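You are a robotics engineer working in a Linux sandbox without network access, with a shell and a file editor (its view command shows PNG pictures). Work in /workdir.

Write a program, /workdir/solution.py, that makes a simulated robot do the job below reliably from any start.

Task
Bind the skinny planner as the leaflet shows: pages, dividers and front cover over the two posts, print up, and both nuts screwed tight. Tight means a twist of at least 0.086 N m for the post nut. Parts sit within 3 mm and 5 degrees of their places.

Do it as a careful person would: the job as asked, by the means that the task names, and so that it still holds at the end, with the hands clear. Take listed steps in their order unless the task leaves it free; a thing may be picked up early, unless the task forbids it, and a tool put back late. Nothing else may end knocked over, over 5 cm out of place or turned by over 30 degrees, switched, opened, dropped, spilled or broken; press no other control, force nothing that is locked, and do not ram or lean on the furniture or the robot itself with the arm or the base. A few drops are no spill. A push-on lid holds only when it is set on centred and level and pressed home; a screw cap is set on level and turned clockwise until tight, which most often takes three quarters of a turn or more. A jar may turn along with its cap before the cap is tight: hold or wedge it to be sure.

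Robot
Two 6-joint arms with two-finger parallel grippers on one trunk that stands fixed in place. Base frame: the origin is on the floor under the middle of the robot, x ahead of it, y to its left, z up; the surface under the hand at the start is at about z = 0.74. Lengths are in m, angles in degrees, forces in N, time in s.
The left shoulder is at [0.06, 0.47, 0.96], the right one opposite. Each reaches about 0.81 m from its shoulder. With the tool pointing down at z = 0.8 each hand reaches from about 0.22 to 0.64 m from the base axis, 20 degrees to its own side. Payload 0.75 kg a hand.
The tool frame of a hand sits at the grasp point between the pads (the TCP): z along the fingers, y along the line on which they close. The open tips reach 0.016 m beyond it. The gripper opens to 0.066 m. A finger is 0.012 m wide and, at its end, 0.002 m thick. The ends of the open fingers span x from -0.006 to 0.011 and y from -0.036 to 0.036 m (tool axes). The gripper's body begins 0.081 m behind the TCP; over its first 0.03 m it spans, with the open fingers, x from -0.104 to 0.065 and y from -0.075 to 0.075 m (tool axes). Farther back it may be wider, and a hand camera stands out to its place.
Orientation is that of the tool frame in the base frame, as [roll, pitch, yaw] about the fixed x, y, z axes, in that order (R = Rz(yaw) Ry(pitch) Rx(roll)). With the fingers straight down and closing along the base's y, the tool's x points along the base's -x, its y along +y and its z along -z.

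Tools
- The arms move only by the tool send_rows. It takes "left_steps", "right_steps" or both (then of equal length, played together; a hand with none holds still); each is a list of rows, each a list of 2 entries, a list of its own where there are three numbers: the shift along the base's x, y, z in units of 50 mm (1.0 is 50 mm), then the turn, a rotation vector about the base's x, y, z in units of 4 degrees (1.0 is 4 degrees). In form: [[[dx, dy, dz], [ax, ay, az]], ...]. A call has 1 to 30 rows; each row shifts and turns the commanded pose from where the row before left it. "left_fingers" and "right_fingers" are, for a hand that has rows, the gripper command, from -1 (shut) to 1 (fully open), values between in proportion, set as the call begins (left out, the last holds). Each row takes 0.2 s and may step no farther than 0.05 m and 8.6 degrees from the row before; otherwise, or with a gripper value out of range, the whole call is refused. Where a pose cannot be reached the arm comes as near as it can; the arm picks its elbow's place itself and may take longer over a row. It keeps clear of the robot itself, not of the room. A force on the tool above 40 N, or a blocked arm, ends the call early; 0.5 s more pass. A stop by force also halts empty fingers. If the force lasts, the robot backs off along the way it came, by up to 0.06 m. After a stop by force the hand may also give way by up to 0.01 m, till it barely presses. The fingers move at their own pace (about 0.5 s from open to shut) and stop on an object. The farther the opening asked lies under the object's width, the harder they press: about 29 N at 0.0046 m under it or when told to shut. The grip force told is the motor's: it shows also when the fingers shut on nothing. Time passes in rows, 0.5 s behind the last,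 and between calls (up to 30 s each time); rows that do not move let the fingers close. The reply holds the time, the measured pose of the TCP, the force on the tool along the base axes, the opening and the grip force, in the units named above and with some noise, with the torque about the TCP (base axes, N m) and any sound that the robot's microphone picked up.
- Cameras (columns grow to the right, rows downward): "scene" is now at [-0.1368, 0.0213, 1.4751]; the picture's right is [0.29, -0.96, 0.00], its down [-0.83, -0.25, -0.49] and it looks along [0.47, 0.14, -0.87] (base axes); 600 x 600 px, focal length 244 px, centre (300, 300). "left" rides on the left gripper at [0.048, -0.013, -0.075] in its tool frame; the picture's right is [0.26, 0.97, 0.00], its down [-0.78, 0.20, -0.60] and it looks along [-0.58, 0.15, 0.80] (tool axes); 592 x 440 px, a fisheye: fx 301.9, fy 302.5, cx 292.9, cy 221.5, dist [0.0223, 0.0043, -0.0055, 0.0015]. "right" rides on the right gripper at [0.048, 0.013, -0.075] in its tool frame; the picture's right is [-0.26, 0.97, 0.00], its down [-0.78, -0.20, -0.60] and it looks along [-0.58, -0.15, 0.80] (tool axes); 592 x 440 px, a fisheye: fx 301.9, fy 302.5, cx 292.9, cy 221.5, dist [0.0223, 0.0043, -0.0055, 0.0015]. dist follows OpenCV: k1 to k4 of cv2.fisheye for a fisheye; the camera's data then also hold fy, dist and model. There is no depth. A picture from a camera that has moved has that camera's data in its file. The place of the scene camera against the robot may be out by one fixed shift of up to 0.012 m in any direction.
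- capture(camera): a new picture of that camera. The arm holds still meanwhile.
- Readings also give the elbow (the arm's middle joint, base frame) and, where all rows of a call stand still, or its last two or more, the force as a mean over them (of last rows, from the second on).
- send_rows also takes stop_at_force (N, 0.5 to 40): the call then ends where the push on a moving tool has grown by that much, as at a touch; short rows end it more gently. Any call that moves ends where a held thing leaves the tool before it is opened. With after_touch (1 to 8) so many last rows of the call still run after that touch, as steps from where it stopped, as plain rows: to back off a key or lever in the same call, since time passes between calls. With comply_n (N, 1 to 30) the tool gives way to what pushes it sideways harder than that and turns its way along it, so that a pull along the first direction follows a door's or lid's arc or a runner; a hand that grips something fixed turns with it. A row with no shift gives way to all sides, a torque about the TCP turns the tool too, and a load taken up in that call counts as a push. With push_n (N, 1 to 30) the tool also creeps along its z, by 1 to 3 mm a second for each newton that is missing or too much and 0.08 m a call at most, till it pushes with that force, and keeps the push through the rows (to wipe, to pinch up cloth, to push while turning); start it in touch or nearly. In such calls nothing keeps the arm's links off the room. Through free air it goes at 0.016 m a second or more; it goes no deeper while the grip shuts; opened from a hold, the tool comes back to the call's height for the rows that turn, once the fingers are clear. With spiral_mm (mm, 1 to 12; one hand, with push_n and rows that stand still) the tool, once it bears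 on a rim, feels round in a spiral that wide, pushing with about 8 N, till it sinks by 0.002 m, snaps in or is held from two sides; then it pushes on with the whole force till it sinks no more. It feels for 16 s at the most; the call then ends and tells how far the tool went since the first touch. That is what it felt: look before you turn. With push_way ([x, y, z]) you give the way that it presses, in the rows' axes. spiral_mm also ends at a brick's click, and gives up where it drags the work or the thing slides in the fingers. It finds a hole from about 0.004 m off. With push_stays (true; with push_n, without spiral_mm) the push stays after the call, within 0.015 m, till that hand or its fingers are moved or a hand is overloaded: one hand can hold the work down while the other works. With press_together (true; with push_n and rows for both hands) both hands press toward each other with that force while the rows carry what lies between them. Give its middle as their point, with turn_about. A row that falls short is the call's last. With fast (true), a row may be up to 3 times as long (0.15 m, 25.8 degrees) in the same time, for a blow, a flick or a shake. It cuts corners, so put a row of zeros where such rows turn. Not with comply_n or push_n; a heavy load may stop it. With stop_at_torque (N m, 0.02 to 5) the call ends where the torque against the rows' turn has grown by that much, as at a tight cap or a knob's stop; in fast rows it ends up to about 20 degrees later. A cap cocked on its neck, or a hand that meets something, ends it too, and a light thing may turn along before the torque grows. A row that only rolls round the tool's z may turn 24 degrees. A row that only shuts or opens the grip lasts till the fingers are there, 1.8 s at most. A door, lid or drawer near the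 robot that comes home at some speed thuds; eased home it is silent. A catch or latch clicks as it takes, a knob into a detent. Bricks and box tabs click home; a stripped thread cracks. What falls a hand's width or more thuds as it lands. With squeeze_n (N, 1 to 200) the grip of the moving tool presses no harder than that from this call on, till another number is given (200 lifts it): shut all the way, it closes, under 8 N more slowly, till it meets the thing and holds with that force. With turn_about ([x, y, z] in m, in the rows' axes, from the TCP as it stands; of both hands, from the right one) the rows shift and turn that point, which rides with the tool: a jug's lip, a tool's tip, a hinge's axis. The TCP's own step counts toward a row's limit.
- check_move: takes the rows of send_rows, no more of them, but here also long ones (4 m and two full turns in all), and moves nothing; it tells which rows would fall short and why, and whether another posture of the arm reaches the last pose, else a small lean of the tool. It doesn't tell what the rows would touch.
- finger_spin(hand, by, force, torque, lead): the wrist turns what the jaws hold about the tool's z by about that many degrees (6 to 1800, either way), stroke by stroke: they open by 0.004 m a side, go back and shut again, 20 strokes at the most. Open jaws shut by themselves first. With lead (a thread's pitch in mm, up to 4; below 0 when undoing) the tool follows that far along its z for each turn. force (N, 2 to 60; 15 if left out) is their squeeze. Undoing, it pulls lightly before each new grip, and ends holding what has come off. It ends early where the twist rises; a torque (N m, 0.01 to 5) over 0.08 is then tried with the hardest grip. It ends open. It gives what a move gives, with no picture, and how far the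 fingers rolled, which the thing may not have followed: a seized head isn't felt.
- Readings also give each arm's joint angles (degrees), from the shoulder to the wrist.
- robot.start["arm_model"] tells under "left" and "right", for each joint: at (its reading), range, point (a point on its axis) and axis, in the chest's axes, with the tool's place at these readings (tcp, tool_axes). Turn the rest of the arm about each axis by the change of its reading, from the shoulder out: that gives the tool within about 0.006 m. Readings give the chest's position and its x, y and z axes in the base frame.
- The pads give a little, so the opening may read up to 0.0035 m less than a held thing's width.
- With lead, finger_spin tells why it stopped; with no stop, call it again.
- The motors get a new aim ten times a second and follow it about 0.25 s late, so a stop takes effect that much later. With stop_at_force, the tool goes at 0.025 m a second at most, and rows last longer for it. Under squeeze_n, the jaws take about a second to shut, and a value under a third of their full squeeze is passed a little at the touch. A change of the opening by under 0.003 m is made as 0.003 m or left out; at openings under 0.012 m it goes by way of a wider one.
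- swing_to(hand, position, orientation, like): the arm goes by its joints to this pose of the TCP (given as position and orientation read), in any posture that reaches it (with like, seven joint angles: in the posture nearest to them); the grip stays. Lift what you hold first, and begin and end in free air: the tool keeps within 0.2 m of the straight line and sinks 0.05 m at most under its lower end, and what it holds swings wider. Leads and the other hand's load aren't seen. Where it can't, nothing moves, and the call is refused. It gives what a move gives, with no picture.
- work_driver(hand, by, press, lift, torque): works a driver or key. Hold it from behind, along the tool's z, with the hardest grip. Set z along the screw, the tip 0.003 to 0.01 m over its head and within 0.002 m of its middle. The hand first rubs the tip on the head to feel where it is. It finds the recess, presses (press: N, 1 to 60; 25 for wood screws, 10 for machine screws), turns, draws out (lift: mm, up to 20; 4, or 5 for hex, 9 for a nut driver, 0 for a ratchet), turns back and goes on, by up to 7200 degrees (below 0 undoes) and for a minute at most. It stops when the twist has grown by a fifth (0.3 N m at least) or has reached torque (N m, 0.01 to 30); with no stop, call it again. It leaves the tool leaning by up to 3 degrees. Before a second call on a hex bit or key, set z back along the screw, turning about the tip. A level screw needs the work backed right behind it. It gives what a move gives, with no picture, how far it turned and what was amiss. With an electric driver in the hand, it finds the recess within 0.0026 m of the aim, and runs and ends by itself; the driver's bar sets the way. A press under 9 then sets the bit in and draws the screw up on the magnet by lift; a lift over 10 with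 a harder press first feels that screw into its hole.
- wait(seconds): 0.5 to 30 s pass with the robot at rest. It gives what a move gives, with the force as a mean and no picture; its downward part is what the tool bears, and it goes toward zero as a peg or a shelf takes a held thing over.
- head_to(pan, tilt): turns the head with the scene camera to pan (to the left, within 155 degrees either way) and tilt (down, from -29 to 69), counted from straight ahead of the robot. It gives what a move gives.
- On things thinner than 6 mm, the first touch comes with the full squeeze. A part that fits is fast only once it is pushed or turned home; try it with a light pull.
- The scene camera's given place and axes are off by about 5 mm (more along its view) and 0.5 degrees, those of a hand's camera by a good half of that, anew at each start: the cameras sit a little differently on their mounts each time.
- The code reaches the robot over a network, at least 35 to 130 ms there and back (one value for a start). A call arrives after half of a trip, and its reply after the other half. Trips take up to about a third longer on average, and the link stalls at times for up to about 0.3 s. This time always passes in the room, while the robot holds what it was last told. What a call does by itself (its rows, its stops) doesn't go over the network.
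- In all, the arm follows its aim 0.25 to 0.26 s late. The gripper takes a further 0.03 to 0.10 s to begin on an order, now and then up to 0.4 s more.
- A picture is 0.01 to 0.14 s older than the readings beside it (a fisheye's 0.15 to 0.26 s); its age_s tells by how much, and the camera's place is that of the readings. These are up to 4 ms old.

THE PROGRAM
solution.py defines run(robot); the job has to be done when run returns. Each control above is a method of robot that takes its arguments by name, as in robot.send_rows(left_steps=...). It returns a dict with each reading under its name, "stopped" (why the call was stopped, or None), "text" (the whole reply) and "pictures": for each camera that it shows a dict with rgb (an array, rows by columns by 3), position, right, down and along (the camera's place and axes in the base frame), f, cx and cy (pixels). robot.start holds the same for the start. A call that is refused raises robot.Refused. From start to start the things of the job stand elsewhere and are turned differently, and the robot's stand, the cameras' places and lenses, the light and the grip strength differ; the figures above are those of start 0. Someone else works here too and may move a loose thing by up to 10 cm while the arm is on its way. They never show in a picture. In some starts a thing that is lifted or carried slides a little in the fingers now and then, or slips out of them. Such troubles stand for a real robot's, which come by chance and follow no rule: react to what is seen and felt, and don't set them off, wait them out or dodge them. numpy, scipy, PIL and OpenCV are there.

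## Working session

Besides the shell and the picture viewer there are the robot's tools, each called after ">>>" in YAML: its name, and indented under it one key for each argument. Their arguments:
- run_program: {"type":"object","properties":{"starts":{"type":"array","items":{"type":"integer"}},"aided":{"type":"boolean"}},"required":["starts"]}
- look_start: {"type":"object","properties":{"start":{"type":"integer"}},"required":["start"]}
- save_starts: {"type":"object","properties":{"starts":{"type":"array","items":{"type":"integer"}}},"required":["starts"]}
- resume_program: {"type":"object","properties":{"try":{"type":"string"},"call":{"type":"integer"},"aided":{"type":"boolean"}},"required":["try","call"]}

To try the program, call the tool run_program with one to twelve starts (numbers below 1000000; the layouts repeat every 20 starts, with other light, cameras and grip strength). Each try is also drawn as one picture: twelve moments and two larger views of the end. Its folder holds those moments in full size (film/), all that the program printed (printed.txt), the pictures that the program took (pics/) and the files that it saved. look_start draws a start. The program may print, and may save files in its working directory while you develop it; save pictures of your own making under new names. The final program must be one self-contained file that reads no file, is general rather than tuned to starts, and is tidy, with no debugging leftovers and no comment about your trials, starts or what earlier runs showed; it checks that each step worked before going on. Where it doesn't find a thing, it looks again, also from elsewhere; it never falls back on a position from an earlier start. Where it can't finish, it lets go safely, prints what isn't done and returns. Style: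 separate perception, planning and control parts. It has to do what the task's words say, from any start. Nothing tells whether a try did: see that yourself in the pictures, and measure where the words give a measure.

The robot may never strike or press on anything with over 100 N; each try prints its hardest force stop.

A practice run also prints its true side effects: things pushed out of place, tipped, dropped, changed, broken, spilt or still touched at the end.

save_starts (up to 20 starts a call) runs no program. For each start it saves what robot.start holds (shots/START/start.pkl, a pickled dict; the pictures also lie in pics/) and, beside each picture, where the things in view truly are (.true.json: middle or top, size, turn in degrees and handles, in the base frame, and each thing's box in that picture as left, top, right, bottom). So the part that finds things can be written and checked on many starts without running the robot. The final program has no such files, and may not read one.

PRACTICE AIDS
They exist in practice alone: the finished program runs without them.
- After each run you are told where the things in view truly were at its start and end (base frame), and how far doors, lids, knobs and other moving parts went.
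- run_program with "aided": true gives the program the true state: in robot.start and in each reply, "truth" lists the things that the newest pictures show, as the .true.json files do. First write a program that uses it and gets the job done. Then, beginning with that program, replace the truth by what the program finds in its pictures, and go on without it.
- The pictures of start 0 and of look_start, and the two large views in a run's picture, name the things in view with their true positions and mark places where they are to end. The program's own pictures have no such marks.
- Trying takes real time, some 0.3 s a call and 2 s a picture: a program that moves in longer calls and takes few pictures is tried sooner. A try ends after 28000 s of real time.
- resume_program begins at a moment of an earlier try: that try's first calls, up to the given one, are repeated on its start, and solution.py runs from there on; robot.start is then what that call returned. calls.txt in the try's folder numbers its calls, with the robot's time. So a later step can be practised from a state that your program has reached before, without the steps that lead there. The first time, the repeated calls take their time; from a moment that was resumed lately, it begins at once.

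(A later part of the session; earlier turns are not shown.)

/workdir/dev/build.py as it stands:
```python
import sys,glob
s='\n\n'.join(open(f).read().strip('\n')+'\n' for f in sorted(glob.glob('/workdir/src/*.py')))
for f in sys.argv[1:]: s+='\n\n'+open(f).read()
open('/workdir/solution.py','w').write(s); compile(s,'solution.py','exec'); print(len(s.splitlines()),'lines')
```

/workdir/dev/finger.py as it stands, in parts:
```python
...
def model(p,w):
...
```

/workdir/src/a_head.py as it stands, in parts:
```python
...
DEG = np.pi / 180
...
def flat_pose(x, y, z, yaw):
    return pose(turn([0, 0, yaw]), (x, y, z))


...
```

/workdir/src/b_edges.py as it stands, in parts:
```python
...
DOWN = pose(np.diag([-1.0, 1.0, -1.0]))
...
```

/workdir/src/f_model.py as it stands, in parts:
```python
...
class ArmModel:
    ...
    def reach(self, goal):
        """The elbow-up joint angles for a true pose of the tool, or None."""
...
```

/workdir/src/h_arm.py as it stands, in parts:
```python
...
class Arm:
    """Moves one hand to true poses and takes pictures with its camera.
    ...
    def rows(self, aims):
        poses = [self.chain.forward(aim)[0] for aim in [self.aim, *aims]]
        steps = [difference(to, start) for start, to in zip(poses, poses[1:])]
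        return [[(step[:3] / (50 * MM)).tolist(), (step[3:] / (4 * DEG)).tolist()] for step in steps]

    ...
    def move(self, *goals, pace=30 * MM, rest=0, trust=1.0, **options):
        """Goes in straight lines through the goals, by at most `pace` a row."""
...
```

View /workdir/m.png

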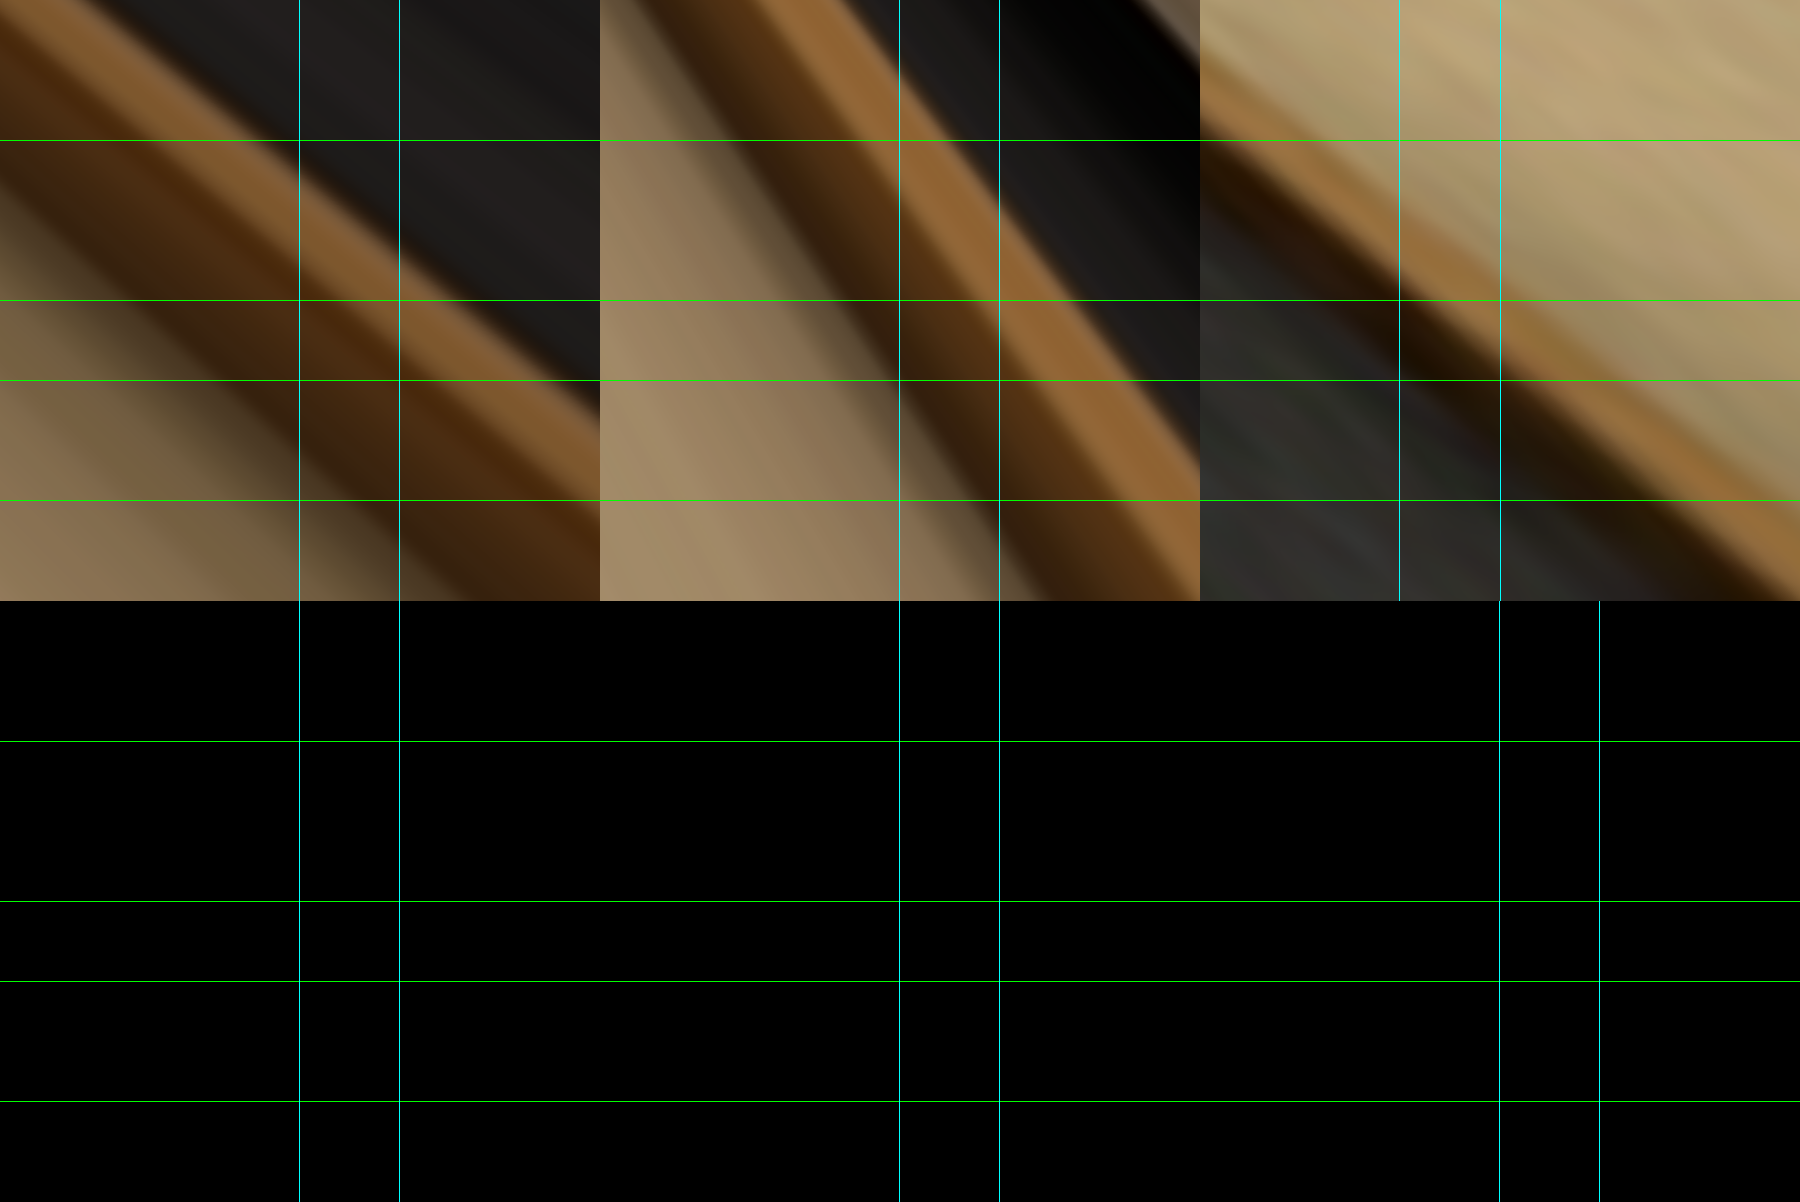

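```bash
cd /workdir
grep -H "held" runs/00[4-9]*/printed.txt runs/010*/printed.txt | cut -c6-120 | head -70; grep -h "stopped\|left the\|slip\|slid" runs/*/printed.txt | cut -c1-300 | grep -v "^turn" | head; grep -rh "robot's body" runs/*/printed.txt runs/*/calls.txt | cut -c1-500 | head -5
```

```text
007_start9/printed.txt:   held 0.91 0.83 [ 0.7 -1.5  9.2] [0.74 0.17 0.99]
007_start9/printed.txt:   held 0.97 0.83 [ 0.6 -1.2 10. ] [-0.52 -0.22  0.93]
007_start9/printed.txt:   held 0.90 0.83 [ 0.8 -1.1  9.9] [-0.58  0.94  0.87]
007_start9/printed.txt:   held 0.98 0.85 [-1.7 -1.3  7.8] [ 0.34  0.18 -0.06]
007_start9/printed.txt:   held 0.93 0.85 [-1.7 -1.4  7.7] [ 0.7   0.17 -0.02]
007_start9/printed.txt:   held 0.92 0.85 [-2.4 -1.2  7.3] [-0.36 -4.98 -0.27]
007_start9/printed.txt:   held 0.98 0.83 [ 1.8 -1.2 10.1] [-0.29 -0.42  0.06]
007_start9/printed.txt:   held 0.96 0.83 [ 1.8 -1.2 10.3] [-0.44 -0.37  0.06]
007_start9/printed.txt:   held 0.93 0.82 [ 1.8 -1.1 10.3] [-0.57 -0.34  0.04]
008_start8/printed.txt:   held 1.00 0.85 [-2.7 -1.5  9.8] [ 0.23  0.08 -0.02]
008_start8/printed.txt:   held 0.91 0.85 [-2.7 -1.4  9.7] [0.21 0.14 0.  ]
008_start8/printed.txt:   held 0.97 0.81 [ 1.  -1.4  8.8] [-0.02 -0.27  0.02]
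008_start8/printed.txt:   held 0.90 0.81 [ 0.3 -1.4  8.4] [-0.41 -4.36  0.08]
008_start8/printed.txt:   held 1.00 0.91 [-1.2 -1.6  8.5] [0.68 0.27 0.29]
008_start8/printed.txt:   held 0.94 0.91 [-1.2 -1.6  8.5] [0.6  0.31 0.28]
008_start8/printed.txt:   held 0.98 0.85 [-2.9 -1.4  7.5] [-0.51  0.05 -0.04]
008_start8/printed.txt:   held 0.91 0.85 [-2.9 -1.5  7.5] [-0.42  0.02 -0.06]
008_start8/printed.txt:   held 0.97 0.92 [ 0.7 -1.7 12.7] [ 0.44 -0.46  0.16]
009_start8/printed.txt:   held 0.99 0.93 [-2.6 -1.3  8.5] [-0.24  0.9   0.04]
009_start8/printed.txt:   held 1.00 0.95 [-3.6 -1.5 15.1] [ 0.49 -2.77  0.06]
009_start8/printed.txt:   held 0.99 0.95 [-3.5 -1.5 15.1] [ 0.43 -2.47  0.05]
010_start8/printed.txt:   held nut 0.16 0.62 [0.6 0.  8.6] [-0.06  0.04  0.23] [0.2 0.  8.4] [-0.06  0.19  0.23]
taken ['stopped', 'text', 'taken', 'truth', 'pictures']
dict_keys(['stopped', 'text', 'time', 'left_position', 'left_orientation', 'left_wrist_force', 'left_wrist_torque', 'left_grip_width', 'left_gripper_force', 'left_joint angles', 'left_elbow', 'right_position', 'right_orientation', 'right_wrist_force', 'right_wrist_torque', 'right_grip_width', 'right
stopped: the grip shut on nothing
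spun       t=288.3 err [ -2.43   1.49  -4.02   0.19   1.65 -55.  ] F [-0.5, 0.8, 2.2] w 0.0097 19.8 the grip shut on nothing ['fingers rolled: 16.0', 'strokes: 1', 'stopped: the grip shut on nothing']
stopped: the twist at the wrist rose to the torque asked for
spun       t=334.5 err [  -1.56   -2.24   -9.87   -1.72    2.52 -136.78] F [-0.5, 0.5, 2.5] w 0.066 0.1 the twist at the wrist rose to the torque asked for ['fingers rolled: 13.0', 'strokes: 2', 'stopped: the twist at the wrist rose to the torque asked for']
stopped: the twist at the wrist rose to the torque asked for
spun       t=350.2 err [ -1.3   -2.7  -10.06   2.71  -2.23 174.67] F [2.2, -1.4, 1.6] w 0.0233 0.0 the twist at the wrist rose to the torque asked for ['fingers rolled: 24.0', 'strokes: 2', 'stopped: the twist at the wrist rose to the torque asked for']
stopped: the grip shut on nothing
spun       t=399.6 err [ -3.66  -5.88 -23.52   3.24  -2.12 129.75] F [-1.9, 0.9, 1.8] w 0.0 23.6 the grip shut on nothing ['fingers rolled: 0.0', 'strokes: 0', 'stopped: the grip shut on nothing']
```

```bash
cd /workdir && cat > dev/x9.py <<'E'
import re
def run(robot):
    A={h:Arm(robot,h) for h in ('left','right')}; out=open('out.txt','w')
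    for h,xs,ys,yaws,z in [('left',(.17,.19,.21,.23,.25),(-.07,0,.07,.14),(45,225,0,90),.76),('right',(.17,.19,.21,.23,.25),(-.07,0,.07),(45,225,0,90),.76),('left',(.19,.21,.23,.25),(.34,.42,.5,.57),(0,90,180,270),.765)]:
        arm=A[h]; other=A['left' if h=='right' else 'right']
        other.move(flat_pose(.28,.42*(1 if h=='right' else -1),.97,0)@DOWN,pace=.04)
        for yaw in yaws:
            for y in ys:
                o='%s yaw %3d y %.2f: '%(h,yaw,y)
                for x in xs:
                    q=arm.model.reach(flat_pose(x,y,z,yaw*DEG)@DOWN)
                    if q is None: o+=' [none]'; continue
                    qa=arm.model.reach(flat_pose(x,y,.82,yaw*DEG)@DOWN)
                    if qa is None: qa=q
                    r=robot.check_move(**{h+'_steps':arm.rows([(arm.aim+qa)/2,qa,q])})
                    out.write('%s %s %s %s %s\n'%(h,yaw,x,y,r))
                    o+=' [ok]' if 'every row' in r['text'] else ' [%s]'%' '.join(re.findall(r'row \d: ([^;]*);',r['text'])[-1:])[:22]
                print(o)
E
python dev/build.py dev/x9.py
```

```text
690 lines
```

>>> run_program:
  starts: [0]
  aided: true

```text
start 0: the program ran to its end; ended at 23 s after 207 calls; force stops 0; side effects: none; picture: runs/016_start0/film.png
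truly, at the start (base frame, m): back cover middle [0.342, 0.254, 0.757], turned -20.0 degrees; note page block middle [0.325, 0.515, 0.76], turned -92.0 degrees; teal tab divider middle [0.344, -0.141, 0.759], turned -95.0 degrees; week page block middle [0.322, 0.429, 0.76], turned -92.0 degrees; orange tab divider middle [0.358, 0.031, 0.759], turned -95.0 degrees; month page block middle [0.327, 0.601, 0.76], turned -92.0 degrees; striped front cover middle [0.345, -0.055, 0.759], turned -95.0 degrees; post nut middle [0.227, 0.422, 0.751], turned -62.0 degrees; post nut middle [0.241, -0.046, 0.751], turned 85.0 degrees; planner leaflet middle [0.645, 0.236, 0.873], turned -100.0 degrees; cover tray middle [0.33, -0.053, 0.749], turned -95.0 degrees; page tray middle [0.31, 0.515, 0.749], turned -92.0 degrees; folded teal t-shirt middle [0.53, -0.405, 0.771], turned -89.0 degrees
truly, at the end (base frame, m): back cover middle [0.342, 0.254, 0.757], turned -20.0 degrees; note page block middle [0.325, 0.515, 0.76], turned -92.0 degrees; teal tab divider middle [0.344, -0.141, 0.759], turned -95.0 degrees; week page block middle [0.322, 0.429, 0.76], turned -92.0 degrees; orange tab divider middle [0.358, 0.031, 0.759], turned -95.0 degrees; month page block middle [0.327, 0.601, 0.76], turned -92.0 degrees; striped front cover middle [0.345, -0.055, 0.759], turned -95.0 degrees; post nut middle [0.227, 0.422, 0.751], turned -62.0 degrees; post nut middle [0.241, -0.046, 0.751], turned 85.0 degrees; page tray middle [0.31, 0.515, 0.749], turned -92.0 degrees; folded teal t-shirt middle [0.53, -0.405, 0.771], turned -89.0 degrees; folded teal t-shirt middle [0.54, -0.401, 0.75], turned -91.0 degrees; cover tray middle [0.33, -0.053, 0.749], turned -95.0 degrees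; planner leaflet middle [0.645, 0.236, 0.873], turned -100.0 degrees
t the] [the arm would meet the] [the arm would meet the] [ok]
right yaw 225 y 0.00:  [the arm would meet the] [the arm would meet the] [the arm would meet the] [the arm would meet the] [ok]
right yaw 225 y 0.07:  [the arm would meet the] [the arm would meet the] [the arm would meet the] [the arm would meet the] [ok]
right yaw   0 y -0.07:  [the arm would meet the] [the arm would meet the] [ok] [ok] [ok]
right yaw   0 y 0.00:  [the arm would meet the] [the arm would meet the] [ok] [ok] [ok]
right yaw   0 y 0.07:  [the arm would meet the] [the arm would meet the] [ok] [ok] [ok]
right yaw  90 y -0.07:  [the arm would meet the] [the arm would meet the] [the arm would meet the] [the arm would meet the] [ok]
right yaw  90 y 0.00:  [the arm would meet the] [the arm would meet the] [the arm would meet the] [the arm would meet the] [ok]
right yaw  90 y 0.07:  [the arm would meet the] [the arm would meet the] [the arm would meet the] [the arm would meet the] [ok]
left yaw   0 y 0.34:  [the arm would meet the] [ok] [ok] [ok]
left yaw   0 y 0.42:  [the arm would meet the] [the arm would meet the] [ok] [ok]
left yaw   0 y 0.50:  [the arm would meet the] [the arm would meet the] [the arm would meet the] [ok]
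left yaw   0 y 0.57:  [the arm would meet the] [ok] [ok] [ok]
left yaw  90 y 0.34:  [the arm would meet the] [the arm would meet the] [the arm would meet the] [ok]
left yaw  90 y 0.42:  [the arm would meet the] [the arm would meet the] [the arm would meet the] [ok]
left yaw  90 y 0.50:  [the arm would meet the] [the arm would meet the] [the arm would meet the] [ok]
left yaw  90 y 0.57:  [the arm would meet the] [the arm would meet the] [the arm would meet the] [ok]
left yaw 180 y 0.34:  [the arm would meet the] [ok] [ok] [ok]
left yaw 180 y 0.42:  [the arm would meet the] [the arm would meet the] [the arm would meet the] [the arm would meet the]
left yaw 180 y 0.50:  [the arm would meet the] [the arm would meet the] [the arm would meet the] [the arm would meet the]
left yaw 180 y 0.57:  [the arm would meet the] [the arm would meet the] [the arm would meet the] [ok]
left yaw 270 y 0.34:  [the arm would meet the] [the arm would meet the] [the arm would meet the] [ok]
left yaw 270 y 0.42:  [the arm would meet the] [the arm would meet the] [the arm would meet the] [ok]
left yaw 270 y 0.50:  [the arm would meet the] [the arm would meet the] [the arm would meet the] [ok]
left yaw 270 y 0.57:  [the arm would meet the] [the arm would meet the] [the arm would meet the] [ok]
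```

```bash
cd /workdir && sed 's/\[the arm would meet the\]/ X /g; s/\[ok\]/ . /g' runs/016_start0/printed.txt | head -32; grep -v "every row" runs/016_start0/out.txt | sed -n '1p;2p;60p;100p' | cut -c1-700; grep -m1 "every row" runs/016_start0/out.txt; grep -o "meet the [a-z' ]*" runs/016_start0/out.txt | sort | uniq -c
```

```text
left yaw  45 y -0.07:   X   X   X   X   . 
left yaw  45 y 0.00:   X   X   X   X   . 
left yaw  45 y 0.07:   X   X   X   X   . 
left yaw  45 y 0.14:   X   X   X   X   . 
left yaw 225 y -0.07:   X   X   X   X   . 
left yaw 225 y 0.00:   X   X   X   X   . 
left yaw 225 y 0.07:   X   X   X   X   . 
left yaw 225 y 0.14:   X   X   X   X   . 
left yaw   0 y -0.07:   X   X   .   .   . 
left yaw   0 y 0.00:   X   X   .   .   . 
left yaw   0 y 0.07:   X   X   .   .   . 
left yaw   0 y 0.14:   X   X   .   .   . 
left yaw  90 y -0.07:   X   X   X   X   . 
left yaw  90 y 0.00:   X   X   X   X   . 
left yaw  90 y 0.07:   X   X   X   X   . 
left yaw  90 y 0.14:   X   X   X   X   . 
right yaw  45 y -0.07:   X   X   X   X   . 
right yaw  45 y 0.00:   X   X   X   X   . 
right yaw  45 y 0.07:   X   X   X   X   . 
right yaw 225 y -0.07:   X   X   X   X   . 
right yaw 225 y 0.00:   X   X   X   X   . 
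right yaw 225 y 0.07:   X   X   X   X   . 
right yaw   0 y -0.07:   X   X   .   .   . 
right yaw   0 y 0.00:   X   X   .   .   . 
right yaw   0 y 0.07:   X   X   .   .   . 
right yaw  90 y -0.07:   X   X   X   X   . 
right yaw  90 y 0.00:   X   X   X   X   . 
right yaw  90 y 0.07:   X   X   X   X   . 
left yaw   0 y 0.34:   X   .   .   . 
left yaw   0 y 0.42:   X   X   .   . 
left yaw   0 y 0.50:   X   X   X   . 
left yaw   0 y 0.57:   X   .   .   . 
left 45 0.17 -0.07 {'stopped': None, 'text': "left hand would fall short: row 2, 3 (row 2: the arm would meet the robot's body; short by 0.051 m and 4.0 degrees; no clear posture reaches the last pose from here)", 'left hand would fall short': "row 2, 3 (row 2: the arm would meet the robot's body; short by 0.051 m and 4.0 degrees; no clear posture reaches the last pose from here)", 'truth': [{'name': 'back cover', 'centre': [0.342, 0.254, 0.757], 'size': [0.056, 0.117, 0.035], 'yaw': -20.0, 'tilt': 0, 'foot_top_z': [0.74, 0.775]}, {'name': 'note page block', 'centre': [0.325, 0.515, 0.76], 'size': [0.056, 0.117, 0.005], 'yaw': -92.0, 'tilt': 0, 'foot_top_z': [0.758, 0.763]}, {'name': 'teal t
left 45 0.19 -0.07 {'stopped': None, 'text': "left hand would fall short: row 2, 3 (row 2: the arm would meet the robot's body; short by 0.029 m and 2.0 degrees; no clear posture reaches the last pose from here)", 'left hand would fall short': "row 2, 3 (row 2: the arm would meet the robot's body; short by 0.029 m and 2.0 degrees; no clear posture reaches the last pose from here)", 'truth': [{'name': 'back cover', 'centre': [0.342, 0.254, 0.757], 'size': [0.056, 0.117, 0.035], 'yaw': -20.0, 'tilt': 0, 'foot_top_z': [0.74, 0.775]}, {'name': 'note page block', 'centre': [0.325, 0.515, 0.76], 'size': [0.056, 0.117, 0.005], 'yaw': -92.0, 'tilt':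 0, 'foot_top_z': [0.758, 0.763]}, {'name': 'teal t
right 45 0.23 -0.07 {'stopped': None, 'text': "right hand would fall short: row 3 (row 3: the arm would meet the robot's body; short by 0.034 m and 0.0 degrees; no clear posture reaches the last pose from here; it does with the tool turned by [-11.0, 11.0, 0.0] degrees about the base axes)", 'right hand would fall short': "row 3 (row 3: the arm would meet the robot's body; short by 0.034 m and 0.0 degrees; no clear posture reaches the last pose from here; it does with the tool turned by [-11.0, 11.0, 0.0] degrees about the base axes)", 'truth': [{'name': 'back cover', 'centre': [0.342, 0.254, 0.757], 'size': [0.056, 0.117, 0.035], 'yaw': -20.0, 'tilt': 0, 'foot_top_z': [0.74, 0.775]}, {'name
left 0 0.19 0.42 {'stopped': None, 'text': "left hand would fall short: row 2, 3 (row 2: the arm would meet the robot's body; short by 0.007 m and 0.0 degrees; no clear posture reaches the last pose from here; it does with the tool turned by [0.0, 30.0, 0.0] degrees about the base axes)", 'left hand would fall short': "row 2, 3 (row 2: the arm would meet the robot's body; short by 0.007 m and 0.0 degrees; no clear posture reaches the last pose from here; it does with the tool turned by [0.0, 30.0, 0.0] degrees about the base axes)", 'truth': [{'name': 'back cover', 'centre': [0.342, 0.254, 0.757], 'size': [0.056, 0.117, 0.035], 'yaw': -20.0, 'tilt': 0, 'foot_top_z': [0.74, 0.775]}, {'name': 
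left 45 0.25 -0.07 {'stopped': None, 'text': 'every row is in reach', 'every row is in reach': '', 'truth': [{'name': 'back cover', 'centre': [0.342, 0.254, 0.757], 'size': [0.056, 0.117, 0.035], 'yaw': -20.0, 'tilt': 0, 'foot_top_z': [0.74, 0.775]}, {'name': 'note page block', 'centre': [0.325, 0.515, 0.76], 'size': [0.056, 0.117, 0.005], 'yaw': -92.0, 'tilt': 0, 'foot_top_z': [0.758, 0.763]}, {'name': 'teal tab divider', 'centre': [0.344, -0.141, 0.759], 'size': [0.056, 0.128, 0.003], 'yaw': -95.0, 'tilt': 0, 'foot_top_z': [0.758, 0.761]}, {'name': 'week page block', 'centre': [0.322, 0.429, 0.76], 'size': [0.056, 0.117, 0.005], 'yaw': -92.0, 'tilt': 0, 'foot_top_z': [0.758, 0.763]}, {'name': 'orange tab divider', 'centre': [0.358, 0.031, 0.759], 'size': [0.056, 0.128, 0.003], 'yaw': -95.0, 'tilt': 0, 'foot_top_z': [0.758, 0.761]}, {'name': 'month page block', 'centre': [0.327, 0.601, 0.76], 'size': [0.056, 0.117, 0.005], 'yaw': -92.0, 'tilt': 0, 'foot_top_z': [0.758, 0.763]}, {'name': 'striped front cover', 'centre': [0.345, -0.055, 0.759], 'size': [0.056, 0.117, 0.003], 'yaw': -95.0, 'tilt': 0, 'foot_top_z': [0.758, 0.761]}, {'name': 'post nut', 'centre': [0.227, 0.422, 0.751], 'size': [0.015, 0.015, 0.01], 'yaw': -62.0, 'tilt': 0, 'foot_top_z': [0.746, 0.756]}, {'name': 'post nut', 'centre': [0.241, -0.046, 0.751], 'size': [0.015, 0.015, 0.01], 'yaw': 85.0, 'tilt': 0, 'foot_top_z': [0.746, 0.756]}, {'name': 'planner leaflet', 'centre': [0.645, 0.236, 0.873], 'size': [0.42, 0.193, 0.265], 'yaw': -100.0, 'tilt': 0, 'foot_top_z': [0.74, 1.005]}, {'name': 'folded teal t-shirt', 'centre': [0.53, -0.405, 0.771], 'size': [0.189, 0.229, 0.021], 'yaw': -89.0, 'tilt': 0, 'foot_top_z': [0.761, 0.782]}, {'name': 'folded teal t-shirt', 'centre': [0.54, -0.401, 0.75], 'size': [0.189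, 0.229, 0.021], 'yaw': -91.0, 'tilt': 0, 'foot_top_z': [0.738, 0.762]}, {'name': 'page tray', 'centre': [0.31, 0.515, 0.749], 'size': [0.26, 0.28, 0.018], 'yaw': -92.0, 'tilt': 0, 'foot_top_z': [0.74, 0.758]}, {'name': 'cover tray', 'centre': [0.33, -0.053, 0.749], 'size': [0.26, 0.28, 0.018], 'yaw': -95.0, 'tilt': 0, 'foot_top_z': [0.74, 0.758]}], 'pictures': {}}
    282 meet the robot's body
```

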